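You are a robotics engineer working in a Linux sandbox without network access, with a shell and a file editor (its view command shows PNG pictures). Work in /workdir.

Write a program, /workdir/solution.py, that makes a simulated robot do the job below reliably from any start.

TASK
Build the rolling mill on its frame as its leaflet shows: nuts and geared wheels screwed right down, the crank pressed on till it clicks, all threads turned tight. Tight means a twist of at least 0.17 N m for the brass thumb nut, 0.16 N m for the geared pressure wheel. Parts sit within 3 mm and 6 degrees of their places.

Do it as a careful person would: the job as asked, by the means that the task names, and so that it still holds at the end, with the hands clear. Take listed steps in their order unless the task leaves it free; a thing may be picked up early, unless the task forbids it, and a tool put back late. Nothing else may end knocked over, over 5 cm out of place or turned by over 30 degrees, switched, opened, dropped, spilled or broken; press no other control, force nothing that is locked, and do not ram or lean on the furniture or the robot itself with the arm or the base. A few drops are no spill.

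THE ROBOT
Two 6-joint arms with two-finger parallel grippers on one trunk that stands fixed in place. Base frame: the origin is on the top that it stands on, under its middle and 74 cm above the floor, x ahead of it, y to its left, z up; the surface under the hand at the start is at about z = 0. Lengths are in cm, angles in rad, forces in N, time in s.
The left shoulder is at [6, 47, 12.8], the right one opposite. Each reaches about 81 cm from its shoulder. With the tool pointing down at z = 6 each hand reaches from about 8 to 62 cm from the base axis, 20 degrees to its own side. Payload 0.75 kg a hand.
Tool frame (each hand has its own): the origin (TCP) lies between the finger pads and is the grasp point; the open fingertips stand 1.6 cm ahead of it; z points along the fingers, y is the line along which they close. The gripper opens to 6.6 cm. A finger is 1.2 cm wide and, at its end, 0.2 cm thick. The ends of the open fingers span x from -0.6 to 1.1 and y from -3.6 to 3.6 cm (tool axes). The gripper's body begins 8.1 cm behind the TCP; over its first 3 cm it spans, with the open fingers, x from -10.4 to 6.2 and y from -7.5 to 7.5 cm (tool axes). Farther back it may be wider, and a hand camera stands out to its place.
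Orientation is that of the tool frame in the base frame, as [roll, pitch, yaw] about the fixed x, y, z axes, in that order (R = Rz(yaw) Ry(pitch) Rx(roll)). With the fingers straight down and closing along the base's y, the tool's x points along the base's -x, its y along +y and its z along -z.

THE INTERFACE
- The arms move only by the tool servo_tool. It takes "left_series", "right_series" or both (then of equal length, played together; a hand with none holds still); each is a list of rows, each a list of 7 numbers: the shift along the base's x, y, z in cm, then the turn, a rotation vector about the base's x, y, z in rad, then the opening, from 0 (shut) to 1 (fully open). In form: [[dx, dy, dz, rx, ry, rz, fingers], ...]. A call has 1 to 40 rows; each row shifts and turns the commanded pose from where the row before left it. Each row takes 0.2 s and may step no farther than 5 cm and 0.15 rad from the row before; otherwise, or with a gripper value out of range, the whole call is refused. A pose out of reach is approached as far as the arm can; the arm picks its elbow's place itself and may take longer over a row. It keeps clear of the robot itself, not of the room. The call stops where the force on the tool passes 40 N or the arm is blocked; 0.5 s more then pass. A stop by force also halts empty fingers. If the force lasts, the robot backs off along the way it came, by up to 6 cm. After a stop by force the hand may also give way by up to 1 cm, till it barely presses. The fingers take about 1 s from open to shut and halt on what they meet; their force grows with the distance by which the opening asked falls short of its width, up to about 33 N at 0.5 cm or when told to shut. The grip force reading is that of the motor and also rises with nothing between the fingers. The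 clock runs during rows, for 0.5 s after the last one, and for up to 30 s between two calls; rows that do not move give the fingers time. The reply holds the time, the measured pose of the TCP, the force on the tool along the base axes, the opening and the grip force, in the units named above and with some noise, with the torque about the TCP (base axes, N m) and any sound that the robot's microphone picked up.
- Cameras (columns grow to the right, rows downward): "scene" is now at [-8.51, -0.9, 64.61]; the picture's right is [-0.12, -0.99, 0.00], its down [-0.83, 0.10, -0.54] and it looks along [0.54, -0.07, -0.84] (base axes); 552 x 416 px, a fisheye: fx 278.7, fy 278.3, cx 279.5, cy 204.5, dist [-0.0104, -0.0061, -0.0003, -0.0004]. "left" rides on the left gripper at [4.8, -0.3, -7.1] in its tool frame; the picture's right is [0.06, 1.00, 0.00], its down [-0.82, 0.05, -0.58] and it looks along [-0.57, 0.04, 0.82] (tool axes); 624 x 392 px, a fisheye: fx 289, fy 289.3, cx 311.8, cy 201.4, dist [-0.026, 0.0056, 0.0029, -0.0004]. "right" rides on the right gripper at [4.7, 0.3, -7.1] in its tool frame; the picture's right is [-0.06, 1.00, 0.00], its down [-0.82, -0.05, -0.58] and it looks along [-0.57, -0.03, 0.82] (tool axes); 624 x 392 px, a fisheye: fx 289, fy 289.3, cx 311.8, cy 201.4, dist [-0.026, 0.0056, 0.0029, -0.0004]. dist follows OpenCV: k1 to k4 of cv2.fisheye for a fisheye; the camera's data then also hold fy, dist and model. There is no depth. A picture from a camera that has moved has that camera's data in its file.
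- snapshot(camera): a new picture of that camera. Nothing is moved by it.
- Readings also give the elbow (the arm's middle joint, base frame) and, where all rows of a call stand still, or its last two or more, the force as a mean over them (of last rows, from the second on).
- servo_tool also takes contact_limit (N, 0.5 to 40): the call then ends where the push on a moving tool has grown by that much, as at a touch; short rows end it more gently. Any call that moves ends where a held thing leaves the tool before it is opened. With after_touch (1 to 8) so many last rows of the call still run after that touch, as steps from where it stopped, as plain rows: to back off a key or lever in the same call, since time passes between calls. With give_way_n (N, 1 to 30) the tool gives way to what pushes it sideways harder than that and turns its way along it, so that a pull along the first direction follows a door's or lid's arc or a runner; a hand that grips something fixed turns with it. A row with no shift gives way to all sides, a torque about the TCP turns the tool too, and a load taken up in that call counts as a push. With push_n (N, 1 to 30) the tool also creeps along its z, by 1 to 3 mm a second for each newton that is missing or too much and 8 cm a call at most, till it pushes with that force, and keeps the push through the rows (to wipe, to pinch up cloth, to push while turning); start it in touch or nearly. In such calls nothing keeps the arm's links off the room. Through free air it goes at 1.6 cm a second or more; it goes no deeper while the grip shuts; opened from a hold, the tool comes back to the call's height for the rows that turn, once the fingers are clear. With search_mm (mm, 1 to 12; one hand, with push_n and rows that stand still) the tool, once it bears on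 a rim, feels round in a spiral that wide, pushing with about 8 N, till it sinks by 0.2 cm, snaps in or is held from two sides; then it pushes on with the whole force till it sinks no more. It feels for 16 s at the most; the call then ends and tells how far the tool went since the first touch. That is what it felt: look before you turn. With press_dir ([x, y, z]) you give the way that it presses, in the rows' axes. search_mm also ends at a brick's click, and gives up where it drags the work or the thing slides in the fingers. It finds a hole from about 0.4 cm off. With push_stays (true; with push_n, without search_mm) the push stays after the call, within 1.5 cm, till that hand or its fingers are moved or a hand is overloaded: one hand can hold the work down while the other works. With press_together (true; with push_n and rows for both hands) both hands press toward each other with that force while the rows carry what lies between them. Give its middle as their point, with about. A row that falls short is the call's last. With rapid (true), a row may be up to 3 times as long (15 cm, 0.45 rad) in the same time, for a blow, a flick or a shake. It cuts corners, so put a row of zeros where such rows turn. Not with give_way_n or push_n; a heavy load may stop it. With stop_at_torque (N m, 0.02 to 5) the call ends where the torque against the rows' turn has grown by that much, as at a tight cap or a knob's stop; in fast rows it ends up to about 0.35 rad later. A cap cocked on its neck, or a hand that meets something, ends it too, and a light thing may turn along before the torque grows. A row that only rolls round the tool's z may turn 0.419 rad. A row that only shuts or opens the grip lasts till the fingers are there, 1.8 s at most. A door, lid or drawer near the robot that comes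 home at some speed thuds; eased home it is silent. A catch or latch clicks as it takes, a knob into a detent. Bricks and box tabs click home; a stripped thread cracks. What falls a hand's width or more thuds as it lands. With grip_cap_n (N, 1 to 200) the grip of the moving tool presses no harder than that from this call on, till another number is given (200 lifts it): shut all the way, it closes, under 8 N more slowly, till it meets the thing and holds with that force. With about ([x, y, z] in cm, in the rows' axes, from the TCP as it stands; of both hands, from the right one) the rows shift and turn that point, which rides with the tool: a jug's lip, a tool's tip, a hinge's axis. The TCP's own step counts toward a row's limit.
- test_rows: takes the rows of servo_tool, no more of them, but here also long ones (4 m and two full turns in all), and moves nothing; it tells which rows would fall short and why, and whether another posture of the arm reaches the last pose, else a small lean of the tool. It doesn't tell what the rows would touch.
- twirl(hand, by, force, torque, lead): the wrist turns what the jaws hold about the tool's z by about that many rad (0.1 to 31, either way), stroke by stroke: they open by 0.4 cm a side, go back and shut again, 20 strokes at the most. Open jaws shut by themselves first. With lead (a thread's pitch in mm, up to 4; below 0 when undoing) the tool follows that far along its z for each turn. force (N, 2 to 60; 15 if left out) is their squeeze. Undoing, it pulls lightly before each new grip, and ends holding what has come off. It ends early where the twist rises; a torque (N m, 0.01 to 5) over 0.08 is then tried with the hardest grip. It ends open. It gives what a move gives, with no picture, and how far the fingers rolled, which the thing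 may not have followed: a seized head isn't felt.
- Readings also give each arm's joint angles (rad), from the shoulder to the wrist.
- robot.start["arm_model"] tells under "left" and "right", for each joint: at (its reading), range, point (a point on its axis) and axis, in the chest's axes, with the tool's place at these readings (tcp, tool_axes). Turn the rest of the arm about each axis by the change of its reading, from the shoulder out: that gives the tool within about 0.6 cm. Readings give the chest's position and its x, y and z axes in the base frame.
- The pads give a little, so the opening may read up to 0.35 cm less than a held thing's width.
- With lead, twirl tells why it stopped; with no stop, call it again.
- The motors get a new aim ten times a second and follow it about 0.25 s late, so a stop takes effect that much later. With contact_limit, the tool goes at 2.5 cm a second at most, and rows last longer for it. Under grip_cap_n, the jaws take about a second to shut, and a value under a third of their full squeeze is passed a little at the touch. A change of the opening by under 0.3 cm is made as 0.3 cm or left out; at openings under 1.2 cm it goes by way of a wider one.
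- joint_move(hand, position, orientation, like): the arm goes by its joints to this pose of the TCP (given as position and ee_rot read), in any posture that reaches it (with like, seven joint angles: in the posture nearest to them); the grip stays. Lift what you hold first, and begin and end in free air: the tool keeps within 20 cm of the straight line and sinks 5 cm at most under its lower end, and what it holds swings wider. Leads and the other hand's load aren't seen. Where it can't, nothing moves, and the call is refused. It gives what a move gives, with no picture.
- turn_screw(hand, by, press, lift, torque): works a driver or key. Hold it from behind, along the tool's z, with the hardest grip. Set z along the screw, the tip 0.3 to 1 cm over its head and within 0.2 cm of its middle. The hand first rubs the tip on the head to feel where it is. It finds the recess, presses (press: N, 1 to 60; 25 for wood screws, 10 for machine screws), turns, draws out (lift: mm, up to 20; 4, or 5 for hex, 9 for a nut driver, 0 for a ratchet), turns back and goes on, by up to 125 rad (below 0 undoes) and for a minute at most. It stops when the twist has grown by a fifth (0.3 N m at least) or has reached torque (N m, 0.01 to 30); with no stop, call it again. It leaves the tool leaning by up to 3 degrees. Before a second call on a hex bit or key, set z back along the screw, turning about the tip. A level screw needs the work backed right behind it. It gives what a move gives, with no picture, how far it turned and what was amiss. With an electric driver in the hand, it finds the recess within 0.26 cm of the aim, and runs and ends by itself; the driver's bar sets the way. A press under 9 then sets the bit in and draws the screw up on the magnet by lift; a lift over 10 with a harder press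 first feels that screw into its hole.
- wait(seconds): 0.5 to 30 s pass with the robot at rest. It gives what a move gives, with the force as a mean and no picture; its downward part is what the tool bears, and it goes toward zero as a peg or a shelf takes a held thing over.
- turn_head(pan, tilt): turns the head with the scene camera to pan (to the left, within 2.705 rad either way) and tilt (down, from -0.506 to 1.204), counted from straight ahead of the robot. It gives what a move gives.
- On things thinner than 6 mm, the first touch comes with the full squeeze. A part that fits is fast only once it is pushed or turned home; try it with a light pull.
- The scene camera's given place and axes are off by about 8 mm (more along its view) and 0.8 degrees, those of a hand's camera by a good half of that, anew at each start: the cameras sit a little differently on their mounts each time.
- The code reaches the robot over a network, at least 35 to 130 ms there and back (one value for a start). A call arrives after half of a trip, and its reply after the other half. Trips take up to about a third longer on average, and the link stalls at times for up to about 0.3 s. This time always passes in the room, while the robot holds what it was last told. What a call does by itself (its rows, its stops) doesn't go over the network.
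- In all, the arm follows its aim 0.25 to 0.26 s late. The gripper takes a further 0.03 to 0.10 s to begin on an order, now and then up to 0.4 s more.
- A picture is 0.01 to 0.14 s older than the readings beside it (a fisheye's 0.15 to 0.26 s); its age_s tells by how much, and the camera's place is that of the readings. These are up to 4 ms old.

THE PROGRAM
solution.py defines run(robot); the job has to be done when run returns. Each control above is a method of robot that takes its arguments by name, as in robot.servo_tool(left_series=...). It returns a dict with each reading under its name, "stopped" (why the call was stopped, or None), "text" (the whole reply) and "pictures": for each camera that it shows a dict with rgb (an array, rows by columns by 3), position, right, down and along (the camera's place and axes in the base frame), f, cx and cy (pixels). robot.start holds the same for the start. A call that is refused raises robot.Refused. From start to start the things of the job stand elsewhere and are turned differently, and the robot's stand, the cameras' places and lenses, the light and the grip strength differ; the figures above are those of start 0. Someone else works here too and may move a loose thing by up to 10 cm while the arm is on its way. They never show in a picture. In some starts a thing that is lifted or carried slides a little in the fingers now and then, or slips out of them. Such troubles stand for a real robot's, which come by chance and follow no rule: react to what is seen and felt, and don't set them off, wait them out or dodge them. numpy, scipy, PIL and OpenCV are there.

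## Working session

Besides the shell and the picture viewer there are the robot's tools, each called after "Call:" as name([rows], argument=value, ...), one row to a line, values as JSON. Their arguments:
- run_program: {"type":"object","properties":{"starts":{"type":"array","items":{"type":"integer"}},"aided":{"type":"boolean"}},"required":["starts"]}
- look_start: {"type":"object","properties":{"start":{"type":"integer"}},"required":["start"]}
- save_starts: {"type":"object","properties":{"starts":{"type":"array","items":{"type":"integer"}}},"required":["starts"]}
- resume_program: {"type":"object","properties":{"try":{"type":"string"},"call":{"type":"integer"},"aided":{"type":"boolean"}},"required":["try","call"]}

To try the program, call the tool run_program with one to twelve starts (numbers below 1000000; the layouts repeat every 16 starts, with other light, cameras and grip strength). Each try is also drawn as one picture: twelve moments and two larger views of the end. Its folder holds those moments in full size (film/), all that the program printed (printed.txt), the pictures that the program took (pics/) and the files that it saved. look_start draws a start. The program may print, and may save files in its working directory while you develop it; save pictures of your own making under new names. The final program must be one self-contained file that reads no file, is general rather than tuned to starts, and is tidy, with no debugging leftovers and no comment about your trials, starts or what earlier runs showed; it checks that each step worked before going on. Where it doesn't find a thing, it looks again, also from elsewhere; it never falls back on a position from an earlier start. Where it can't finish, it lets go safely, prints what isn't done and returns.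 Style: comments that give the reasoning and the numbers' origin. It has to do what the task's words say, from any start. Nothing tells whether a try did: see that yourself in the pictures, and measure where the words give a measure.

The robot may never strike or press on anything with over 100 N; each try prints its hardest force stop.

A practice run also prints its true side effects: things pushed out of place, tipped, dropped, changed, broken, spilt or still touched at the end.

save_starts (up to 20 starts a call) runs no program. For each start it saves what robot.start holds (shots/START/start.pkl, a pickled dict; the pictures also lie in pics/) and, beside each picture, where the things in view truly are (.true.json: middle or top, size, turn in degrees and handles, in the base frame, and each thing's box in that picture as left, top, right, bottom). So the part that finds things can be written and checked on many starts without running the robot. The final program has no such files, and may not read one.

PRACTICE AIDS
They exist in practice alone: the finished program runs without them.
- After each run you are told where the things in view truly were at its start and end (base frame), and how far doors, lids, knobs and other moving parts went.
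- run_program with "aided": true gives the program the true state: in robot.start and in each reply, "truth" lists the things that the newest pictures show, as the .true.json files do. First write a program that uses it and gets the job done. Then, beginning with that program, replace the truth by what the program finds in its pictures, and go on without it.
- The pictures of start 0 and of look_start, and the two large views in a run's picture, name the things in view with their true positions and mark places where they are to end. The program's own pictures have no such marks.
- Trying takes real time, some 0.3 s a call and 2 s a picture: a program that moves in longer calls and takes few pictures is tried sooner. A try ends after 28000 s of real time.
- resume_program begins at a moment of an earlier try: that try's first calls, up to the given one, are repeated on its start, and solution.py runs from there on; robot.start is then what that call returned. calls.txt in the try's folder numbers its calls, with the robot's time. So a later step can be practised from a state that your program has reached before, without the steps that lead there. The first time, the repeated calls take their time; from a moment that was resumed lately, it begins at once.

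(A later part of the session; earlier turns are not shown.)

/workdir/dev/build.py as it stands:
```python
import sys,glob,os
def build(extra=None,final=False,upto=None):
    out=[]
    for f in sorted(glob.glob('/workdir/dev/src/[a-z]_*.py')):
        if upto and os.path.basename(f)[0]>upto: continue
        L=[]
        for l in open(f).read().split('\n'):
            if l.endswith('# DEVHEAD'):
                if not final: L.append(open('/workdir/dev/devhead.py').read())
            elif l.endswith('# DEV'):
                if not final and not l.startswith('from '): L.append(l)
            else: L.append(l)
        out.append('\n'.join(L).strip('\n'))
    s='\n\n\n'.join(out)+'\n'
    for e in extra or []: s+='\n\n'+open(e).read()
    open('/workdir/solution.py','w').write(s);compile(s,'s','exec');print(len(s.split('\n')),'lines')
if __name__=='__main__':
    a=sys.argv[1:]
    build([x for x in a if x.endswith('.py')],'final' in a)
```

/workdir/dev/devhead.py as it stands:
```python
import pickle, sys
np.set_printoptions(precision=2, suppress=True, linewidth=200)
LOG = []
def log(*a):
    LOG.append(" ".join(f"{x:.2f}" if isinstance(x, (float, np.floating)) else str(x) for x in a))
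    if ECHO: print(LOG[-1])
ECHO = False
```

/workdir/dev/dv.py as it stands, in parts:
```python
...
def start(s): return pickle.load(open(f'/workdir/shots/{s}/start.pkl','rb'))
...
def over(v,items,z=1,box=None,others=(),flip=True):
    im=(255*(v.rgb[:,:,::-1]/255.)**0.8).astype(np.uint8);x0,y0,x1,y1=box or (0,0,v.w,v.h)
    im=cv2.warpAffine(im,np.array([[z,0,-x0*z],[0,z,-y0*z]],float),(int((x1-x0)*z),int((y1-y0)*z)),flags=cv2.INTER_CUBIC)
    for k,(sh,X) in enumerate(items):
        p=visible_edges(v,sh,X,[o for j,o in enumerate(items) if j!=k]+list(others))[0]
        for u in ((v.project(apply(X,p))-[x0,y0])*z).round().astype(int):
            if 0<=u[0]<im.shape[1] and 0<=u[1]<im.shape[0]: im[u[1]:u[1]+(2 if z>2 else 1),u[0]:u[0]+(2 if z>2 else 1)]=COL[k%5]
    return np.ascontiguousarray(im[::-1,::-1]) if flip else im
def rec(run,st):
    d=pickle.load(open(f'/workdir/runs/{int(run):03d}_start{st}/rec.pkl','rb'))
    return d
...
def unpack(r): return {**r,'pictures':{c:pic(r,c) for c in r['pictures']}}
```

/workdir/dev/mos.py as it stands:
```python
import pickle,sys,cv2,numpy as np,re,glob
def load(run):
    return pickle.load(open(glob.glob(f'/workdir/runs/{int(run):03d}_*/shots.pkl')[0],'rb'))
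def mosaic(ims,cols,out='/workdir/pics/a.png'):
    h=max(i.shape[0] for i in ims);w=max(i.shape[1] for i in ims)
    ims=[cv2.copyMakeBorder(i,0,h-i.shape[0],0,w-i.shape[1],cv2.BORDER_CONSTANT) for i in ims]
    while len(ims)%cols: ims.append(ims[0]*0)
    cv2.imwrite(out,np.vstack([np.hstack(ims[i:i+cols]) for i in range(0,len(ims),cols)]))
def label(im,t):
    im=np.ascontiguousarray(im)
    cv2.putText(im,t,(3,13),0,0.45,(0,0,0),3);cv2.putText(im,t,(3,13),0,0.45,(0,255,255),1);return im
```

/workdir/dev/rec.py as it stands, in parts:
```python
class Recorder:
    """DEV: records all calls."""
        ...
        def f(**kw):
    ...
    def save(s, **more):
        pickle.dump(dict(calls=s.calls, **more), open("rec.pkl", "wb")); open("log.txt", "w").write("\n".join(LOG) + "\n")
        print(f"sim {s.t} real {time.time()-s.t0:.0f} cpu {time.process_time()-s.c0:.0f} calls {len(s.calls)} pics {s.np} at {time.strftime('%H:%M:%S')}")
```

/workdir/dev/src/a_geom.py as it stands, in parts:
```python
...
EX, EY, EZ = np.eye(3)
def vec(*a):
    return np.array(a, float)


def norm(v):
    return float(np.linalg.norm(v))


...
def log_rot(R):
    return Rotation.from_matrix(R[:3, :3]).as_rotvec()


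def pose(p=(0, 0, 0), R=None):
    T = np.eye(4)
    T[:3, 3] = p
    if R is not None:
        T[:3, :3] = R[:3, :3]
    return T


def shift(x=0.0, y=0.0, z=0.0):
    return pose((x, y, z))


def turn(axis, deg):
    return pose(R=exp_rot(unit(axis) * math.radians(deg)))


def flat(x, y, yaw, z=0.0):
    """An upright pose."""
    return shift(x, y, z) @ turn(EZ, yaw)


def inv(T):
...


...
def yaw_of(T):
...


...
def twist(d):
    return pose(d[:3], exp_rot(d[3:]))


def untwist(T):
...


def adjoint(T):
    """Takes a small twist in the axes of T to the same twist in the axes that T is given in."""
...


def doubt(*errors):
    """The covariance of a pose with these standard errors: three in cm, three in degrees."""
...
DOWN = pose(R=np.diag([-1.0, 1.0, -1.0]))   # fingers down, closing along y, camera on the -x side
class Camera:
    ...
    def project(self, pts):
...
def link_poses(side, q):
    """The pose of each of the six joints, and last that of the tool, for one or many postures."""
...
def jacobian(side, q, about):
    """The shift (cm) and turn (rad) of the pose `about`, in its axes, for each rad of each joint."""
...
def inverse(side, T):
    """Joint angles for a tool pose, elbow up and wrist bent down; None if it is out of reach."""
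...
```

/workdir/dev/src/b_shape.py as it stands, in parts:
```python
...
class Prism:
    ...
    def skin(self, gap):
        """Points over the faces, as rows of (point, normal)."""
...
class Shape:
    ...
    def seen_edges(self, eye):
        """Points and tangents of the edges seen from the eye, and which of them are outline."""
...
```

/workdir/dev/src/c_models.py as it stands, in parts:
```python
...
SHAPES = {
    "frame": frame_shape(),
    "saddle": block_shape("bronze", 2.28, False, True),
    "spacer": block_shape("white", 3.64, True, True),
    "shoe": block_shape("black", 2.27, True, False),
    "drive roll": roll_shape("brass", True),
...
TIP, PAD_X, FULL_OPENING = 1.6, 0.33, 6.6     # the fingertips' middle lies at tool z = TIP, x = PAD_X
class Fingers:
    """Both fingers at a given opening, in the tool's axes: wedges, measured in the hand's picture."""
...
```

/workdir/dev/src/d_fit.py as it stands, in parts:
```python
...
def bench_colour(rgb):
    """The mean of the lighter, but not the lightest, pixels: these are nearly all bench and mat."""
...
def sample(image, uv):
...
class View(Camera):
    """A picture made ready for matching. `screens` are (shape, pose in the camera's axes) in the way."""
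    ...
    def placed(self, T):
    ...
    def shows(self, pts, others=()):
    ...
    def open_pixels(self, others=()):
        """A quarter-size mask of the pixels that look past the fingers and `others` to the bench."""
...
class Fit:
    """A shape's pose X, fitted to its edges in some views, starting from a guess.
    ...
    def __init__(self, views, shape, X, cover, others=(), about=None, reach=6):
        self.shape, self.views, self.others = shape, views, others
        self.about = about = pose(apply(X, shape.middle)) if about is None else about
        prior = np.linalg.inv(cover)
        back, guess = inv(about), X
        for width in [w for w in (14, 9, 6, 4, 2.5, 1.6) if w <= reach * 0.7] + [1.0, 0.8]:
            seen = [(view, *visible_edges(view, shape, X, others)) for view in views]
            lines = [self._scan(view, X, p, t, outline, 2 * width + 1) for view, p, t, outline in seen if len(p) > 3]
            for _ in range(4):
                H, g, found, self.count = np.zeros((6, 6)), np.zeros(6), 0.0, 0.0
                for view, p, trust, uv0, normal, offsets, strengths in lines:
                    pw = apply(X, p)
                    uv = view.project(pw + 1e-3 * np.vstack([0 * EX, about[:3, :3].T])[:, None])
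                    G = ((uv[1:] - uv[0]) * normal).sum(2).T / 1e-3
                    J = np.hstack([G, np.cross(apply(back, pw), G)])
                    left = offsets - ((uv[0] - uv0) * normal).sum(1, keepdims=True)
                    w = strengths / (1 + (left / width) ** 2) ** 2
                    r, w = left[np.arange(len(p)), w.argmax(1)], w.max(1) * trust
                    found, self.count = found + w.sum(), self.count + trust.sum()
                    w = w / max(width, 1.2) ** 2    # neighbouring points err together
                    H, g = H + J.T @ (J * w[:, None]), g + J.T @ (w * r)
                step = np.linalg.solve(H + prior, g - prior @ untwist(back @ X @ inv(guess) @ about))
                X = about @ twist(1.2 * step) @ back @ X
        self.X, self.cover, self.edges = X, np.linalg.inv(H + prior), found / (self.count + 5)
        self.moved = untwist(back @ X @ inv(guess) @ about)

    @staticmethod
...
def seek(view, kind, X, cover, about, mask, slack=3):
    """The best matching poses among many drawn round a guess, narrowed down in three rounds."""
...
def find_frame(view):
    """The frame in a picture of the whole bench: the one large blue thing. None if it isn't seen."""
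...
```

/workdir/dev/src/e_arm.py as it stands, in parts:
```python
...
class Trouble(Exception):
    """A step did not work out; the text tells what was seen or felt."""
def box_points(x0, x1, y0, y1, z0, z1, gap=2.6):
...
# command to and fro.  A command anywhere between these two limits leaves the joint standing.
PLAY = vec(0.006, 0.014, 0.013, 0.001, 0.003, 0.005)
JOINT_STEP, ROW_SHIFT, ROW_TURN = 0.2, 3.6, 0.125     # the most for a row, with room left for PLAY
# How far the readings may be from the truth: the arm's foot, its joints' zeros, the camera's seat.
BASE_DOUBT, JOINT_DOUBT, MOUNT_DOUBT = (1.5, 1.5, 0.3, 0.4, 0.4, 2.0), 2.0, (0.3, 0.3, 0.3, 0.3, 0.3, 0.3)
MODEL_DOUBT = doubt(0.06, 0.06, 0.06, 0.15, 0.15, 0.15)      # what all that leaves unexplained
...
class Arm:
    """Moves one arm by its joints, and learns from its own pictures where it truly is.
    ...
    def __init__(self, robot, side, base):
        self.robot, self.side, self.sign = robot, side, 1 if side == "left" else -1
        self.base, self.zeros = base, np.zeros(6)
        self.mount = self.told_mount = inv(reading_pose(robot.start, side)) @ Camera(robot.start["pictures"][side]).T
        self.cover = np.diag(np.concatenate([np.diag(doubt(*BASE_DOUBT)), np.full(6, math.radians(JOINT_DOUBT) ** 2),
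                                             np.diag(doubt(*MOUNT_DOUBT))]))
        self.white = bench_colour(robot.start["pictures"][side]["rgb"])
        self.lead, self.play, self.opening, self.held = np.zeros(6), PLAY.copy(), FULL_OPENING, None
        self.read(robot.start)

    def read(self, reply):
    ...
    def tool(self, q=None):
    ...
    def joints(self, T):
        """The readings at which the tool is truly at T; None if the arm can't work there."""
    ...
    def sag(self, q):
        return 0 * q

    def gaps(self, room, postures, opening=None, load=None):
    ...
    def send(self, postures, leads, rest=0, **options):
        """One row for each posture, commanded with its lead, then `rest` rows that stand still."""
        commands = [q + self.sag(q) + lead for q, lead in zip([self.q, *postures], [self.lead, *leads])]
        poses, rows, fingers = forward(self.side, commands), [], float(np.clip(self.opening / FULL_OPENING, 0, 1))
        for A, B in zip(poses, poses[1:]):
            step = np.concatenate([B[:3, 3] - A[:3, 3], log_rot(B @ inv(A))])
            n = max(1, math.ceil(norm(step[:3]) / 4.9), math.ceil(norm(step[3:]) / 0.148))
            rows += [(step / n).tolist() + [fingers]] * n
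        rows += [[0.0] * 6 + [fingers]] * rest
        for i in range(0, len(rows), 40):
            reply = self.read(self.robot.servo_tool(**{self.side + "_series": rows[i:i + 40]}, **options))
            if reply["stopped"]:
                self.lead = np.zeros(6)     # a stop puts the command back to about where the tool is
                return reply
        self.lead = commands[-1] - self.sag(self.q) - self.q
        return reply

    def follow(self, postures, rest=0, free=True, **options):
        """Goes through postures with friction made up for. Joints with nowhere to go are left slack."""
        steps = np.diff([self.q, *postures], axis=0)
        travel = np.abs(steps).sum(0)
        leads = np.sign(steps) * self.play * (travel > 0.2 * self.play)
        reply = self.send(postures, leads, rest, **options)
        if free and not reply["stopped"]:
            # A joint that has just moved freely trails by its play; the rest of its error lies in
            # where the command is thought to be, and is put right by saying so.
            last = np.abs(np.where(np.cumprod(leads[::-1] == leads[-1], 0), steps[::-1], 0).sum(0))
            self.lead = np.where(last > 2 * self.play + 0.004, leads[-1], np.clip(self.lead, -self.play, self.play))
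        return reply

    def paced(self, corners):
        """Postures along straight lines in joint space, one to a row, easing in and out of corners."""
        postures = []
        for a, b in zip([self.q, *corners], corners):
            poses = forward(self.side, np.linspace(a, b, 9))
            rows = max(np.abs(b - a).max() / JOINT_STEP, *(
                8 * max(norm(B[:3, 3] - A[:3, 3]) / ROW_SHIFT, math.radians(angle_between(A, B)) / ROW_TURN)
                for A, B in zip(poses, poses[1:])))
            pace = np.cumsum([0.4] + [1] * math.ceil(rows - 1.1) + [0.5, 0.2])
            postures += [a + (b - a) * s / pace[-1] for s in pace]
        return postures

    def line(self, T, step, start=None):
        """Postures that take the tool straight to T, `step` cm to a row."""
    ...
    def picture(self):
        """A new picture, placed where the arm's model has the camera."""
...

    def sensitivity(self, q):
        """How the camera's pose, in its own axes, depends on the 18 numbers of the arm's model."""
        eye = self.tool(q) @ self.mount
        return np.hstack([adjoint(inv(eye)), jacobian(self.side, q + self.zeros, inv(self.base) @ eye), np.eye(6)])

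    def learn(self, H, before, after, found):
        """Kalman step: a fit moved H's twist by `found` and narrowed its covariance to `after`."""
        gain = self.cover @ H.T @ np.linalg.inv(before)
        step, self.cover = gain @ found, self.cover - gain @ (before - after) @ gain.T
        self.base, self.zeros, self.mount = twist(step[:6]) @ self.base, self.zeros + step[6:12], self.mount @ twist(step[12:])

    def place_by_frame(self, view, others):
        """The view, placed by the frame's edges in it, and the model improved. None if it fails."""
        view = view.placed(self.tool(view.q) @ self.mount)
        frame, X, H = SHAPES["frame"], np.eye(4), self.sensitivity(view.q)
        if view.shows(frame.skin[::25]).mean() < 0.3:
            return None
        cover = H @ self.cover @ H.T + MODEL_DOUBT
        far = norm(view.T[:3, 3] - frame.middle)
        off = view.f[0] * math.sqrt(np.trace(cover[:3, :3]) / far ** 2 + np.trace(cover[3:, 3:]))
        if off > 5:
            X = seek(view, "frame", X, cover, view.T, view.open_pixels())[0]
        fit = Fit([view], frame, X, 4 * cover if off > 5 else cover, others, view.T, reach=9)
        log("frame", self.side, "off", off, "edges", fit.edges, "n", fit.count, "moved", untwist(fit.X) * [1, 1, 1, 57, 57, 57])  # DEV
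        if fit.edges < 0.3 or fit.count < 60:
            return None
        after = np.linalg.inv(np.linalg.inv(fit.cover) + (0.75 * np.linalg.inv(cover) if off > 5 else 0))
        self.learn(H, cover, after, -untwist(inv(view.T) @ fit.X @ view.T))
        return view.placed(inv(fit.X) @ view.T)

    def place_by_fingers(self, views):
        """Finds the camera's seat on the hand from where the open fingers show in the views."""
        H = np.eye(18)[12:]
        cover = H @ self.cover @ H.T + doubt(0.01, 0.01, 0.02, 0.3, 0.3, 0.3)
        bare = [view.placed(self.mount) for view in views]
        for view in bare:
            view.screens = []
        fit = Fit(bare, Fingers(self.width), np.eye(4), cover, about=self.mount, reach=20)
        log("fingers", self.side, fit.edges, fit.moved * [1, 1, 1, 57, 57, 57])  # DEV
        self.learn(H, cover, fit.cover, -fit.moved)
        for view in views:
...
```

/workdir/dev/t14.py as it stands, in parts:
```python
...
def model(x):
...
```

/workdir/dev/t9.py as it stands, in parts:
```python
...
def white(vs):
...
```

```bash
cd /workdir/dev; python - <<'E'
s=open('src/e_arm.py').read()
s=s.replace('''        return 0 * q
''','''        """How far each joint hangs from its command."""
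        links = link_poses(self.side, q)
        return sum(-weight * GIVE * jacobian(self.side, q, pose(links[j][:3, 3]))[2] * (np.arange(6) < j)
                   for j, weight in ((2, 3.3), (3, 5.3), (6, 4.4 + self.load)))

    def play(self, q):
        return PLAY + 0.32 * np.abs(self.sag(q))
''')
s=s.replace("PLAY = vec(0.006, 0.014, 0.013, 0.001, 0.003, 0.005)","PLAY = vec(5.2, 5.0, 5.6, 1.3, 1.6, 4.8) / 1000\nGIVE = vec(4, 3.9, 3.2, 10.9, 5.0, 20) / 1e5      # rad for each N cm")
s=s.replace("self.lead, self.play, self.opening, self.held = np.zeros(6), PLAY.copy(), FULL_OPENING, None","self.lead, self.load, self.opening, self.held = np.zeros(6), 0.0, FULL_OPENING, None")
s=s.replace("[q + self.sag(q) + lead for","[q - self.sag(q) + lead for").replace("commands[-1] - self.sag(self.q) - self.q","commands[-1] + self.sag(self.q) - self.q")
s=s.replace("        travel = np.abs(steps).sum(0)\n","        travel, play = np.abs(steps).sum(0), self.play(postures[-1])\n")
a=s.index("        leads = np.sign");b=s.index("    def paced")
s=s[:a]+s[a:b].replace("self.play","play")+s[b:]
open('src/e_arm.py','w').write(s)
E
cat > x_fine.py <<'E'
def run(robot):
    robot = Recorder(robot); out = []; rng = np.random.default_rng(1)
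    try:
        base = np.eye(4); arms = [Arm(robot, s, base) for s in ("left", "right")]
        def go(arm, q): arm.follow(arm.paced([q]))
        def park(arm): go(arm, inverse(arm.side, shift(24, arm.sign * 30, 33) @ turn(EZ, -45 * arm.sign) @ DOWN))
        park(arms[1])
        for arm in arms:
            for k in range(9):
                T = shift(rng.uniform(24, 34), arm.sign * rng.uniform(6, 18), 21.5) @ DOWN; V = k % 3
                go(arm, arm.joints(shift(0, 2 * arm.sign, 2) @ T)); arm.follow(arm.line(T, 0.9))
                err = lambda: arm.tool()[:3, 3] - T[:3, 3]
                e = [err()]; c = arm.q + arm.lead
                for i in range(4):
                    A = arm.tool(); J = jacobian(arm.side, arm.q, pose(A[:3, 3]))
                    dq = np.r_[0, 0, 0, np.linalg.solve(J[[0, 1, 5], 3:], np.r_[(T - A)[:2, 3], log_rot(T @ inv(A))[2]])]
                    m = np.r_[0, 0, 0, 1, 1, 1]; up = np.r_[12, 25, 25, 12, 12, 25] / 1000
                    if V == 2: dq = np.linalg.solve(J, np.r_[(T - A)[:3, 3], log_rot(T @ inv(A))]); m = np.ones(6)
                    lead = m * (arm.play(arm.q) if i == 0 else arm.lead)
                    if V == 1: arm.send([arm.q + dq] * 6, [m * up * a for a in (-1, .7, -.45, .25, -.12, 0)] + (0 if i == 0 else m * arm.lead) * np.ones((6, 1)))
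                    else: arm.send([arm.q + dq] * 3, [lead - m * up, lead - m * up * 0.6, lead], rest=1)
                    e.append(err())
                q0 = arm.q
                if k // 3 == 0:
                    dq = np.r_[0, -0.6 / J[2, 1], 0, 0, 0, 0]; arm.follow([arm.q + dq * s for s in (.33, .67, 1)], rest=1)
                elif k // 3 == 1:
                    dq = np.r_[0, -0.6 / J[2, 1], 0, 0, 0, 0]; lead = arm.lead * [1, 0, 1, 1, 1, 1] + arm.play(arm.q) * [0, 1, 0, 0, 0, 0]
                    arm.send([arm.q + dq * s for s in (.33, .67, 1)], [lead] * 3, rest=1)
                else:
                    arm.follow(arm.line(shift(z=-0.6) @ arm.tool(), 0.21), rest=1)
                d = err() - e[-1]
                if k // 3 < 2: d[:2] -= J[:2, 1] / J[2, 1] * d[2]
                out.append((V, k // 3, np.array(e), d))
            park(arm)
    finally:
        robot.save(out=out)
E
python build.py rec.py x_fine.py;python fake.py 0
```

```text
1101 lines
sim 195.39999999999802 real 0 cpu 0 calls 130 pics 0 at 09:42:27
0 []
```

Call:
run_program(starts=[1,2,5], aided=true)

```text
start 1: the program ran to its end; ended at 193 s after 129 calls; force stops 0; side effects: none; picture: runs/008_start1/film.png
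truly, at the start (base frame, cm): bronze bearing saddle middle [45.1, 15.9, 1.2], turned -32.0 degrees; bronze bearing saddle middle [40.9, 30.2, 1.2], turned 122.0 degrees; long drive roll middle [12.8, 17.4, 2.8], turned -4.0 degrees; white bearing spacer middle [43.7, 45.0, 1.8], turned 157.0 degrees; white bearing spacer middle [46.1, 0.1, 1.8], turned 77.0 degrees; short top roll middle [19.5, 17.9, 2.8], turned -4.0 degrees; black bearing shoe middle [47.0, 6.6, 1.2], turned 12.0 degrees; black bearing shoe middle [56.2, 31.1, 1.2], turned 157.0 degrees; mill bridge middle [31.4, -17.7, 2.4], turned -99.0 degrees; pinion tee handle middle [46.7, -13.3, 6.5], turned 90.0 degrees; gear guard middle [20.9, -0.6, 6.7], turned -90.0 degrees; feed guide middle [12.8, -2.2, 4.8], turned 86.0 degrees; brass thumb nut middle [17.1, -8.0, 0.7], turned 178.0 degrees; geared pressure wheel middle [46.6, -6.3, 3.5], turned 90.0 degrees; brass thumb nut middle [17.6, -17.3, 0.7], turned 108.0 degrees; geared pressure wheel middle [47.5, -29.1, 3.0], turned 146.0 degrees
truly, at the end (base frame, cm): bronze bearing saddle middle [45.1, 15.9, 1.2], turned -32.0 degrees; bronze bearing saddle middle [40.9, 30.2, 1.2], turned 122.0 degrees; long drive roll middle [12.8, 17.4, 2.8], turned -4.0 degrees; white bearing spacer middle [43.7, 45.0, 1.8], turned 157.0 degrees; white bearing spacer middle [46.1, 0.1, 1.8], turned 77.0 degrees; short top roll middle [19.5, 17.9, 2.8], turned -4.0 degrees; black bearing shoe middle [47.0, 6.6, 1.2], turned 12.0 degrees; black bearing shoe middle [56.2, 31.1, 1.2], turned 157.0 degrees; mill bridge middle [31.4, -17.7, 2.4], turned -99.0 degrees; pinion tee handle middle [46.7, -13.3, 6.5], turned 90.0 degrees; gear guard middle [20.9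, -0.6, 6.7], turned -90.0 degrees; feed guide middle [12.8, -2.2, 4.8], turned 86.0 degrees; brass thumb nut middle [17.1, -8.0, 0.7], turned 178.0 degrees; geared pressure wheel middle [46.6, -6.3, 3.5], turned 90.0 degrees; brass thumb nut middle [17.6, -17.3, 0.7], turned 108.0 degrees; geared pressure wheel middle [47.5, -29.1, 3.0], turned 146.0 degrees
sim 193.4 real 164 cpu 1 calls 130 pics 0 at 09:45:33

start 2: the program ran to its end; ended at 194 s after 129 calls; force stops 0; side effects: none; picture: runs/008_start2/film.png
truly, at the start (base frame, cm): bronze bearing saddle middle [40.8, 26.1, 1.2], turned 174.0 degrees; bronze bearing saddle middle [50.5, 31.6, 1.2], turned -136.0 degrees; long drive roll middle [22.6, 24.0, 2.8], turned 1.0 degrees; white bearing spacer middle [44.8, 5.7, 1.8], turned 29.0 degrees; white bearing spacer middle [36.3, -9.8, 1.8], turned 85.0 degrees; short top roll middle [29.2, 25.1, 2.8], turned 1.0 degrees; black bearing shoe middle [7.9, 22.0, 1.2], turned 117.0 degrees; black bearing shoe middle [50.7, 41.0, 1.2], turned 60.0 degrees; mill bridge middle [28.8, -19.0, 2.4], turned -82.0 degrees; pinion tee handle middle [46.0, -21.1, 6.5], turned 79.0 degrees; gear guard middle [42.9, 18.4, 6.7], turned 22.0 degrees; feed guide middle [8.1, -7.3, 4.8], turned -55.0 degrees; brass thumb nut middle [14.1, 1.1, 0.7], turned -31.0 degrees; geared pressure wheel middle [47.3, -14.2, 3.5], turned 79.0 degrees; brass thumb nut middle [16.4, -10.1, 0.7], turned 62.0 degrees; geared pressure wheel middle [47.5, -29.7, 3.0], turned 115.0 degrees
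truly, at the end (base frame, cm): bronze bearing saddle middle [40.8, 26.1, 1.2], turned 174.0 degrees; bronze bearing saddle middle [50.5, 31.6, 1.2], turned -136.0 degrees; long drive roll middle [22.6, 24.0, 2.8], turned 1.0 degrees; white bearing spacer middle [44.8, 5.7, 1.8], turned 29.0 degrees; white bearing spacer middle [36.3, -9.8, 1.8], turned 85.0 degrees; short top roll middle [29.2, 25.1, 2.8], turned 1.0 degrees; black bearing shoe middle [7.9, 22.0, 1.2], turned 117.0 degrees; black bearing shoe middle [50.7, 41.0, 1.2], turned 60.0 degrees; mill bridge middle [28.8, -19.0, 2.4], turned -82.0 degrees; pinion tee handle middle [46.0, -21.1, 6.5], turned 79.0 degrees; gear guard middle [42.9, 18.4, 6.7], turned 22.0 degrees; feed guide middle [8.1, -7.3, 4.8], turned -55.0 degrees; brass thumb nut middle [14.1, 1.1, 0.7], turned -31.0 degrees; geared pressure wheel middle [47.3, -14.2, 3.5], turned 79.0 degrees; brass thumb nut middle [16.4, -10.1, 0.7], turned 62.0 degrees; geared pressure wheel middle [47.5, -29.7, 3.0], turned 115.0 degrees
sim 194.4 real 167 cpu 1 calls 130 pics 0 at 09:45:35

start 5: the program ran to its end; ended at 194 s after 129 calls; force stops 0; side effects: none; picture: runs/008_start5/film.png
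truly, at the start (base frame, cm): bronze bearing saddle middle [15.4, 6.2, 1.2], turned 1.0 degrees; bronze bearing saddle middle [40.0, 28.3, 1.2], turned -150.0 degrees; long drive roll middle [22.5, 25.0, 2.8], turned 6.0 degrees; white bearing spacer middle [42.4, 38.4, 1.8], turned 19.0 degrees; white bearing spacer middle [52.9, 28.3, 1.8], turned -115.0 degrees; short top roll middle [29.0, 26.7, 2.8], turned 6.0 degrees; black bearing shoe middle [10.4, 9.2, 1.2], turned -36.0 degrees; black bearing shoe middle [35.1, 37.7, 1.2], turned -84.0 degrees; mill bridge middle [17.4, -3.5, 2.4], turned 170.0 degrees; pinion tee handle middle [46.5, -17.5, 6.5], turned 90.0 degrees; gear guard middle [45.9, 0.0, 6.7], turned 107.0 degrees; feed guide middle [31.1, -14.2, 4.8], turned -66.0 degrees; brass thumb nut middle [15.8, -15.1, 0.7], turned 41.0 degrees; geared pressure wheel middle [46.5, -10.5, 3.5], turned 90.0 degrees; brass thumb nut middle [26.8, -22.1, 0.7], turned 124.0 degrees; geared pressure wheel middle [45.9, -32.5, 3.0], turned 2.0 degrees
truly, at the end (base frame, cm): bronze bearing saddle middle [15.4, 6.2, 1.2], turned 1.0 degrees; bronze bearing saddle middle [40.0, 28.3, 1.2], turned -150.0 degrees; long drive roll middle [22.5, 25.0, 2.8], turned 6.0 degrees; white bearing spacer middle [42.4, 38.4, 1.8], turned 19.0 degrees; white bearing spacer middle [52.9, 28.3, 1.8], turned -115.0 degrees; short top roll middle [29.0, 26.7, 2.8], turned 6.0 degrees; black bearing shoe middle [10.4, 9.2, 1.2], turned -36.0 degrees; black bearing shoe middle [35.1, 37.7, 1.2], turned -84.0 degrees; mill bridge middle [17.4, -3.5, 2.4], turned 170.0 degrees; pinion tee handle middle [46.5, -17.5, 6.5], turned 90.0 degrees; gear guard middle [45.9, 0.0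, 6.7], turned 107.0 degrees; feed guide middle [31.1, -14.2, 4.8], turned -66.0 degrees; brass thumb nut middle [15.8, -15.1, 0.7], turned 41.0 degrees; geared pressure wheel middle [46.5, -10.5, 3.5], turned 90.0 degrees; brass thumb nut middle [26.8, -22.1, 0.7], turned 124.0 degrees; geared pressure wheel middle [45.9, -32.5, 3.0], turned 2.0 degrees
sim 194.0 real 163 cpu 1 calls 130 pics 0 at 09:45:30
```

```bash
cd /workdir/dev; cat > t15.py <<'E'
from dv import *
O=[o for s in (1,2,5) for o in rec(8,s)['out']]
for V in range(3):
    E=np.array([o[2] for o in O if o[0]==V])*10
    print('V',V,'lateral rms',np.sqrt((E[:,:,:2]**2).mean((0,2))),'median max',np.median(abs(E[:,:,:2]).max(2),0),'z',E[:,:,2].mean(0),E[:,:,2].std(0))
    for k in range(3):
        d=np.array([o[3] for o in O if o[0]==V and o[1]==k])*10;print('   desc',k,np.hypot(*d[:,:2].T),d[:,2])
E
python t15.py
```

```text
V 0 lateral rms [0.95 0.72 0.8  0.87 0.66] median max [1.13 0.72 0.71 0.89 0.62] z [0.36 0.42 0.52 0.67 0.71] [0.75 0.86 1.21 1.39 1.62]
   desc 0 [0.89 0.56 0.12 0.59 0.95 0.33] [-6.9  -4.4  -6.   -4.4  -4.7  -3.39]
   desc 1 [0.41 1.59 0.47 0.23 1.48 1.35] [-6.3  -3.21 -6.69 -4.5  -5.2  -3.5 ]
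   desc 2 [0.8  0.86 1.63 0.9  0.63 1.12] [-8.4  -8.3  -8.8  -6.41 -5.5  -6.51]
V 1 lateral rms [1.07 0.95 0.72 0.85 0.83] median max [0.92 1.05 0.81 0.79 0.71] z [0.14 0.3  0.69 1.04 1.43] [1.26 1.3  1.86 2.33 2.9 ]
   desc 0 [1.13 1.38 1.66 0.83 1.13 3.15] [-4.21 -4.78 -5.21 -5.69 -4.2  -1.71]
   desc 1 [1.43 0.83 0.62 0.59 0.61 1.15] [-5.19 -4.1  -7.99 -8.11 -5.8  -5.1 ]
   desc 2 [1.35 0.84 0.52 2.54 1.31 1.2 ] [-5.19 -5.91 -4.4  -5.2  -2.5  -5.29]
V 2 lateral rms [0.69 0.69 0.7  0.78 0.65] median max [0.66 0.57 0.79 0.75 0.76] z [-0.39 -0.31 -0.21  0.4   0.3 ] [1.03 1.02 0.89 0.94 1.21]
   desc 0 [0.78 0.47 1.28 0.49 1.53 0.23] [-4.21 -6.41 -3.91 -5.39 -4.21 -7.08]
   desc 1 [0.92 0.96 1.67 1.09 1.21 0.78] [-3.3  -5.58 -8.19 -7.1  -7.9  -6.21]
   desc 2 [0.73 0.8  0.4  0.58 0.3  0.29] [-7.2  -6.19 -6.3  -7.3  -5.71 -4.8 ]
```

```bash
cd /workdir/dev; cat >> dv.py <<'E'
class Replay:
    def __init__(s,run,st):
        s.d=rec(run,st);s.C=s.d['calls'];s.start=unpack(s.C[0][2])
    def view(s,arm,i):
        j=i
        while 'time_s' not in s.C[j][2] or arm.side+'_position' not in s.C[j][2]: j-=1
        arm.read(s.C[j][2]);s.i=i;return arm.picture()
    def snapshot(s,camera): return unpack(s.C[s.i][2])
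E
cat > t16.py <<'E'
from dv import *
def cal(st,run=7):
    R=Replay(run,st);p=R.start['pictures']['scene'];v=View(p,bench_colour(p['rgb']));fit=find_frame(v)
    base=inv(flat(*fit.X[:2,3],yaw_of(fit.X)));out=[];arms=[]
    for side in('left','right'):
        arm=Arm(R,side,base);t=time.time()
        V=[R.view(arm,i) for i in [0]+[i for s,i,q in R.d['views'] if s==side]]
        arm.place_by_fingers(V)
        W=[arm.place_by_frame(v,()) for v in V[::-1]][::-1]
        print(side,time.time()-t,np.degrees(arm.zeros),inv(arm.base)[:3,3],np.degrees(log_rot(arm.base)),arm.mount[:3,3])
        for v,w in zip(V,W):
            T=arm.tool(v.q)@arm.mount
            if w: print('   res',untwist(inv(T)@w.T)*[1,1,1,57,57,57])
            out.append(w or v.placed(T))
        arms.append(arm)
    return arms,out
if __name__=='__main__':
    arms,V=cal(int(sys.argv[1]))
    mosaic([over(v,[(SHAPES['frame'],np.eye(4))],.6) for v in V],4)
E
python t16.py 14
```

```text
fingers left 0.76 [-0.55  0.06  0.27  0.23 -0.29 -0.27]
frame left off 33.80 edges 0.47 n 509.50 moved [-2.1  -0.42 -1.06  1.91  0.43 -1.67]
frame left off 6.02 edges 0.65 n 360.50 moved [ 0.04 -0.01  0.15 -0.58  0.03 -0.17]
frame left off 5.16 edges 0.57 n 724.50 moved [-0.01 -0.27 -0.33  0.6  -0.06 -0.05]
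frame left off 2.54 edges 0.49 n 755.50 moved [ 0.01 -0.04  0.03 -0.04  0.11  0.09]
frame left off 2.28 edges 0.58 n 578.00 moved [-0.03 -0.03 -0.15  0.03 -0.08 -0.13]
frame left off 2.91 edges 0.55 n 678.50 moved [-0.04 -0.15 -0.12  0.03  0.09 -0.08]
frame left off 2.15 edges 0.52 n 644.50 moved [-0.05 -0.08  0.04 -0.07  0.09 -0.03]
left 1.825514793395996 [-1.1  -0.28 -0.07  1.78  0.41  0.88] [32.07 23.08  0.14] [-0.12  0.2  -0.39] [ 5.04  0.24 -7.33]
   res [ 0.01 -0.01  0.01 -0.04  0.04  0.02]
   res [ 0.03  0.04 -0.06  0.02 -0.01 -0.02]
   res [ 0.06  0.   -0.03  0.01 -0.05 -0.11]
   res [-0.02 -0.    0.03  0.05  0.03  0.07]
   res [ 0.02  0.01  0.07  0.01 -0.09 -0.1 ]
   res [ 0.28  0.28  0.13  0.4  -0.28 -0.17]
   res [ 0.14 -0.29  0.   -0.23 -0.18  0.14]
fingers right 0.40 [ 0.35 -0.43  0.45  0.23 -0.42  0.17]
frame right off 34.04 edges 0.48 n 480.00 moved [-2.26 -1.39  2.11  0.47 -0.07  1.16]
frame right off 4.72 edges 0.48 n 380.50 moved [ 0.2  -0.28 -0.34 -0.13  0.1  -0.4 ]
frame right off 3.39 edges 0.48 n 616.00 moved [-0.06 -0.66 -0.58 -0.64 -0.23  0.06]
frame right off 3.89 edges 0.47 n 787.50 moved [-0.99  0.25 -0.43 -0.17  0.42  0.55]
frame right off 2.28 edges 0.48 n 539.50 moved [-0.65 -0.04 -0.4  -0.27  0.29  0.39]
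frame right off 2.33 edges 0.39 n 678.00 moved [-0.42  0.78  0.37  0.79  0.11  0.36]
frame right off 1.90 edges 0.41 n 530.00 moved [ 0.03 -0.1  -0.08 -0.09 -0.   -0.02]
right 1.1587615013122559 [ 2.43  0.33 -0.6  -1.18  2.07  1.49] [28.52 22.5   0.75] [ 1.32  0.14 -2.45] [ 4.66 -0.04 -7.71]
   res [ 0.01  0.01  0.01 -0.06  0.04  0.03]
   res [-0.19  0.02  0.05  0.06 -0.43 -0.22]
   res [-0.06  0.08 -0.02 -0.34 -0.15  0.16]
   res [0.   0.08 0.   0.02 0.31 0.07]
   res [ 0.26  0.06  0.18 -0.41 -0.39  0.17]
   res [ 0.43 -0.07  0.32  0.02 -0.1  -0.04]
   res [ 0.21 -0.22  0.23  0.14  0.05 -0.12]
```

View /workdir/pics/a.png

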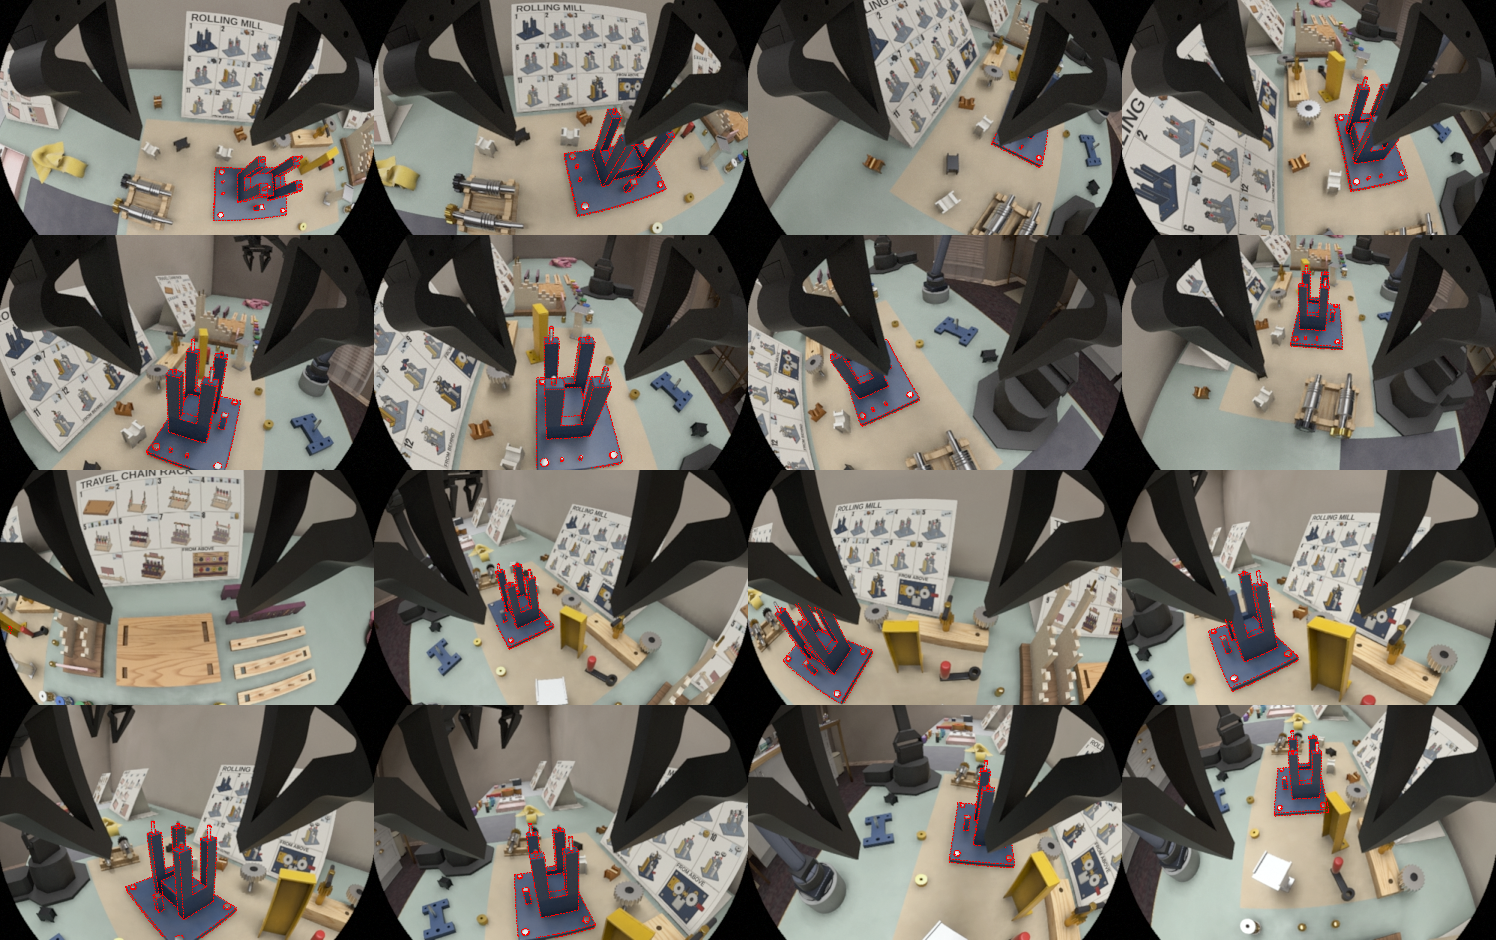

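```bash
cd /workdir/dev; cat > t17.py <<'E'
from dv import *
ims=[]
for st in (0,3,4,14):
    R=Replay(7,st)
    for side in('left','right'):
        arm=Arm(R,side,np.eye(4))
        V=[R.view(arm,i) for i in [0]+[i for s,i,q in R.d['views'] if s==side]]
        p=dict(R.start['pictures'][side]);p['rgb']=np.sort([v.rgb for v in V],0)[-4:-1].mean(0).astype(np.uint8)
        v=View(p,arm.white).placed(arm.mount);F=Fingers(arm.width)
        fit=Fit([v],F,np.eye(4),doubt(.3,.3,.3,.4,.4,.4),about=arm.mount,reach=20)
        print(st,side,p['f'],p['cx'],p['cy'],p['dist'],round(fit.edges,2),fit.moved*[1,1,1,57,57,57],np.sqrt(np.diag(fit.cover))*[1,1,1,57,57,57])
        ims.append(over(v,[(F,fit.X)],.8,(0,130,624,392)))
mosaic(ims,2)
E
python t17.py
```

```text
0 left 289.0 311.8 201.4 [-0.03  0.01  0.   -0.  ] 0.91 [-0.3   0.44 -0.26 -0.08 -0.29  0.09] [0.03 0.02 0.02 0.12 0.17 0.05]
0 right 289.0 311.8 201.4 [-0.03  0.01  0.   -0.  ] 0.67 [ 0.34  0.33 -0.4   0.01 -0.91  1.11] [0.03 0.02 0.02 0.16 0.2  0.07]
3 left 289.0 311.8 201.4 [-0.03  0.01  0.   -0.  ] 0.9 [ 0.32  0.08 -0.6   0.06 -0.1  -0.45] [0.02 0.01 0.01 0.11 0.16 0.05]
3 right 289.0 311.8 201.4 [-0.03  0.01  0.   -0.  ] 0.59 [-0.22  0.46 -0.36  0.19  0.89 -1.5 ] [0.04 0.02 0.02 0.17 0.22 0.07]
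4 left 289.0 311.8 201.4 [-0.03  0.01  0.   -0.  ] 0.89 [-0.25  0.15 -0.15 -0.04 -0.63 -0.02] [0.03 0.02 0.02 0.12 0.16 0.05]
4 right 289.0 311.8 201.4 [-0.03  0.01  0.   -0.  ] 0.91 [-0.06  0.24 -0.78  0.09  0.11 -0.16] [0.03 0.01 0.01 0.11 0.16 0.05]
14 left 289.0 311.8 201.4 [-0.03  0.01  0.   -0.  ] 0.91 [-0.55  0.06  0.27  0.21 -0.27 -0.27] [0.03 0.02 0.02 0.12 0.16 0.05]
14 right 289.0 311.8 201.4 [-0.03  0.01  0.   -0.  ] 0.44 [ 0.33 -0.42  0.25  0.13 -0.08 -0.08] [0.04 0.04 0.04 0.2  0.24 0.13]
```

View /workdir/pics/a.png

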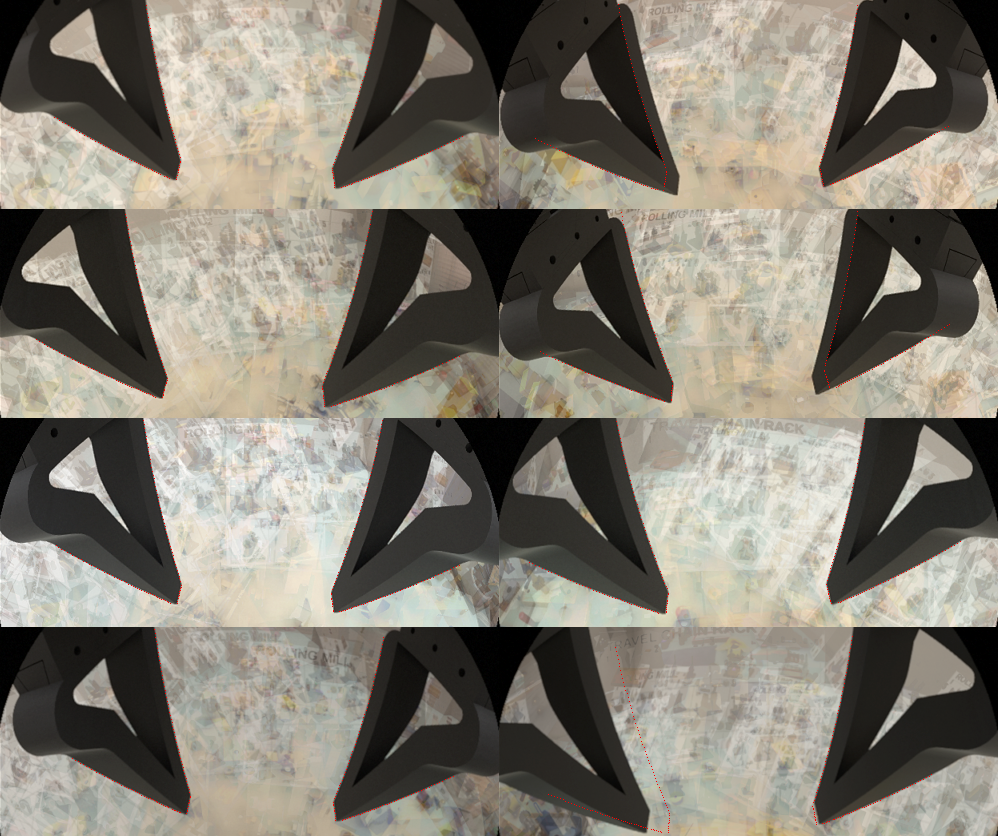

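```bash
cd /workdir/dev; python - <<'E'
s=open('src/e_arm.py').read()
a=s.index("    def sensitivity")
s=s[:a]+'''    def sensitivity(self, q):
        """How the camera's pose, in its own axes, depends on the 18 errors of the arm's model."""
        eye = self.tool(q) @ self.mount
        return np.hstack([adjoint(inv(eye)), jacobian(self.side, q + self.zeros, inv(self.base) @ eye), np.eye(6)])

    def calibrate(self):
        """Least squares for those errors over all sightings; those that disagree count for little."""
        for _ in range(3):
            A, b = np.linalg.inv(self.prior), -np.linalg.solve(self.prior, self.errors)
            for q, eye, weight in self.sightings.values():
                H, told = (np.eye(18)[12:], self.mount) if q is None else (self.sensitivity(q), self.tool(q) @ self.mount)
                off = untwist(inv(told) @ eye)
                surprise = off @ np.linalg.solve(np.linalg.inv(weight) + H @ self.cover @ H.T, off)
                G = H.T @ weight / (1 + (surprise / 25) ** 2)
                A, b = A + G @ H, b + G @ off
            self.errors = self.errors + np.linalg.solve(A, b)
            self.base, self.zeros = twist(self.errors[:6]) @ self.told_base, self.errors[6:12]
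            self.mount = self.told_mount @ twist(self.errors[12:])
        self.cover = np.linalg.inv(A)

    def place_by_frame(self, view, others):
        """The view, placed by the frame's edges in it, which also improves the model; else None."""
        view = view.placed(self.tool(view.q) @ self.mount)
        frame, X, H = SHAPES["frame"], np.eye(4), self.sensitivity(view.q)
        if view.shows(frame.skin[::25]).mean() < 0.3:
            return None
        cover = 2 * (H @ self.cover @ H.T + MODEL_DOUBT)
        far = norm(view.T[:3, 3] - frame.middle)
        pixels = view.f[0] * math.sqrt(np.trace(cover[:3, :3]) / far ** 2 + np.trace(cover[3:, 3:]))
        if pixels > 6:
            X = seek(view, "frame", X, cover, view.T, view.open_pixels(others))[0]
        fit = Fit([view], frame, X, cover, others, view.T, reach=9)
        log("frame", self.side, "px", pixels, "edges", fit.edges, "n", fit.count, "moved", untwist(shift(z=-10) @ fit.X @ shift(z=10)) * DEG)  # DEV
        if fit.edges < 0.3 or fit.count < 60:
            return None
        # One sighting is kept for each neighbourhood of postures, since those err together.
        self.sightings[tuple(np.round(view.q / 0.25))] = (view.q, *fit.camera_alone(view.T, MODEL_DOUBT))
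        self.calibrate()
        return view.placed(inv(fit.X) @ view.T)

    def place_by_fingers(self, views):
        """Finds the camera's seat on the hand: the open fingers are what stays dark in all views."""
        light = np.sort([view.rgb for view in views], 0)[-4:-1].mean(0)
        view = View({**self.robot.start["pictures"][self.side], "rgb": light.astype(np.uint8)}, self.white)
        view.T, fingers = self.mount, Fingers(self.width)
        p, t, _ = fingers.seen_edges(None)
        dark = (light.mean(2) < 0.42 * self.white.mean()).astype(np.uint8)
        away = cv2.distanceTransform(dark, cv2.DIST_L2, 3) + cv2.distanceTransform(1 - dark, cv2.DIST_L2, 3)
        shifts = np.array(box_points(-1.3, 1.3, -1.3, 1.3, -1.3, 1.3, 0.15))
        best = shifts[np.minimum(sample(away, view.project(p + shifts[:, None])), 10).mean(1).argmin()]
        fit = Fit([view], fingers, pose(best), doubt(*MOUNT_DOUBT), about=view.T)
        log("fingers", self.side, fit.edges, untwist(inv(view.T) @ fit.X @ view.T) * DEG)  # DEV
        if fit.edges < 0.5:
            raise Trouble(f"the {self.side} camera does not show its own fingers")
        self.sightings["fingers"] = (None, *fit.camera_alone(view.T, doubt(0.02, 0.02, 0.03, 0.1, 0.1, 0.2)))
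        self.calibrate()
        for view in views:
            view.screens = [(fingers, inv(self.mount))]


'''
s=s.replace("(0.3, 0.3, 0.3, 0.3, 0.3, 0.3)","(0.45, 0.45, 0.45, 0.3, 0.3, 0.3)")
s=s.replace("        self.base, self.zeros = base, np.zeros(6)\n","        self.base, self.told_base, self.zeros, self.errors, self.sightings = base, base, np.zeros(6), np.zeros(18), {}\n")
s=s.replace("        self.cover = np.diag(np.concatenate([np.diag(doubt(*BASE_DOUBT)), np.full(6, math.radians(JOINT_DOUBT) ** 2),\n                                             np.diag(doubt(*MOUNT_DOUBT))]))","        self.cover = self.prior = np.diag(np.concatenate([\n            np.diag(doubt(*BASE_DOUBT)), np.full(6, math.radians(JOINT_DOUBT) ** 2), np.diag(doubt(*MOUNT_DOUBT))]))")
open('src/e_arm.py','w').write(s)
s=open('src/d_fit.py').read()
s=s.replace('''        self.moved = untwist(back @ X @ inv(guess) @ about)
''','''        self.guess, self.information, self.moved = guess, H, untwist(back @ X @ inv(guess) @ about)

    def camera_alone(self, eye, floor):
        """For a fit about the eye: where the picture alone puts it in the shape's axes, and the weight."""
        information = self.information + np.linalg.inv(doubt(5, 5, 5, 10, 10, 10))
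        moved = np.linalg.solve(information, np.linalg.solve(self.cover, self.moved))
        return inv(self.guess) @ eye @ inv(twist(moved)), np.linalg.inv(2 * np.linalg.inv(information) + floor)
''')
open('src/d_fit.py','w').write(s)
E
echo 'DEG = np.array([1, 1, 1, 57.3, 57.3, 57.3])' >> devhead.py
cat > t16.py <<'E'
from dv import *
import a_geom
def cal(st,run=7,loud=False):
    a_geom.ECHO=False
    R=Replay(run,st);p=R.start['pictures']['scene'];v=View(p,bench_colour(p['rgb']));fit=find_frame(v)
    base=inv(flat(*fit.X[:2,3],yaw_of(fit.X)));out=[];arms=[]
    for side in('left','right'):
        arm=Arm(R,side,base);t=time.time()
        V=[R.view(arm,i) for i in [0]+[i for s,i,q in R.d['views'] if s==side]]
        arm.place_by_fingers(V)
        for v in V[::-1]: arm.place_by_frame(v,())
        W=[arm.place_by_frame(v,()) for v in V[::-1]][::-1]
        if loud: print(st,side,round(time.time()-t,1),np.degrees(arm.zeros),inv(arm.base)[:3,3],np.degrees(log_rot(arm.base)),arm.errors[12:]*DEG)
        r=[]
        for v,w in zip(V,W):
            T=arm.tool(v.q)@arm.mount
            if w: r.append(untwist(shift(z=-6)@w.T@inv(T)@shift(z=6))*DEG)
            out.append(w or v.placed(T))
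        if loud: print('     res',np.sqrt((np.array(r)**2).mean(0)),len(r))
        arms.append(arm)
    return R,arms,out
if __name__=='__main__':
    for st in (0,3,4,14): cal(st,loud=True)
E
python t16.py
```

```text
0 left 2.5 [-0.11  0.15  0.1  -1.56 -0.51 -0.65] [32.57  3.35 -0.07] [-0.02 -0.02 -0.68] [ 0.34 -0.44  0.26  0.09  0.04 -0.12]
     res [0.03 0.06 0.02 0.07 0.08 0.03] 7
0 right 2.7 [-0.65 -0.11  0.09  0.95  0.63  0.23] [32.16  2.93 -0.04] [0.12 0.15 0.37] [ 0.14 -0.05 -0.58 -0.03 -0.13 -0.04]
     res [0.02 0.02 0.02 0.05 0.08 0.05] 7
3 left 2.5 [-1.01  0.27  0.28  2.84 -0.65 -0.43] [32.16 -7.32 -0.21] [ 0.15 -0.36 -0.09] [-0.3  -0.09  0.6  -0.08 -0.    0.27]
     res [0.04 0.02 0.04 0.05 0.11 0.09] 7
3 right 2.5 [-1.17 -0.33  0.34 -0.23  2.35 -0.08] [32.16 -7.52  0.01] [0.15 0.41 1.46] [-0.34 -0.13 -0.66 -0.07  0.57  0.47]
     res [0.03 0.04 0.04 0.08 0.09 0.05] 7
4 left 2.4 [ 0.11 -0.1   0.39 -1.28  0.17  3.67] [31.95 13.15 -0.02] [ 0.14 -0.01 -0.22] [ 0.28 -0.15  0.14  0.08  0.45  0.01]
     res [0.04 0.02 0.05 0.04 0.04 0.06] 7
4 right 2.3 [ 1.49  0.61 -0.08 -5.29 -0.71  2.17] [32.29 12.67 -0.03] [-0.05 -0.3  -0.01] [ 0.05 -0.24  0.78 -0.1  -0.08  0.12]
     res [0.02 0.03 0.03 0.05 0.07 0.06] 6
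14 left 2.3 [-1.31 -0.31 -0.02  1.73  0.36  1.02] [32.18 23.21  0.12] [-0.17  0.22 -0.58] [ 0.59 -0.05 -0.27 -0.16  0.06  0.12]
     res [0.03 0.05 0.05 0.03 0.09 0.04] 7
14 right 2.3 [ 0.05  0.05  0.07 -0.79  0.46  1.23] [32.14 22.98  0.  ] [0.2  0.14 0.03] [-0.65  0.09  1.19 -0.22 -0.17  0.25]
     res [0.07 0.03 0.03 0.07 0.1  0.08] 7
```

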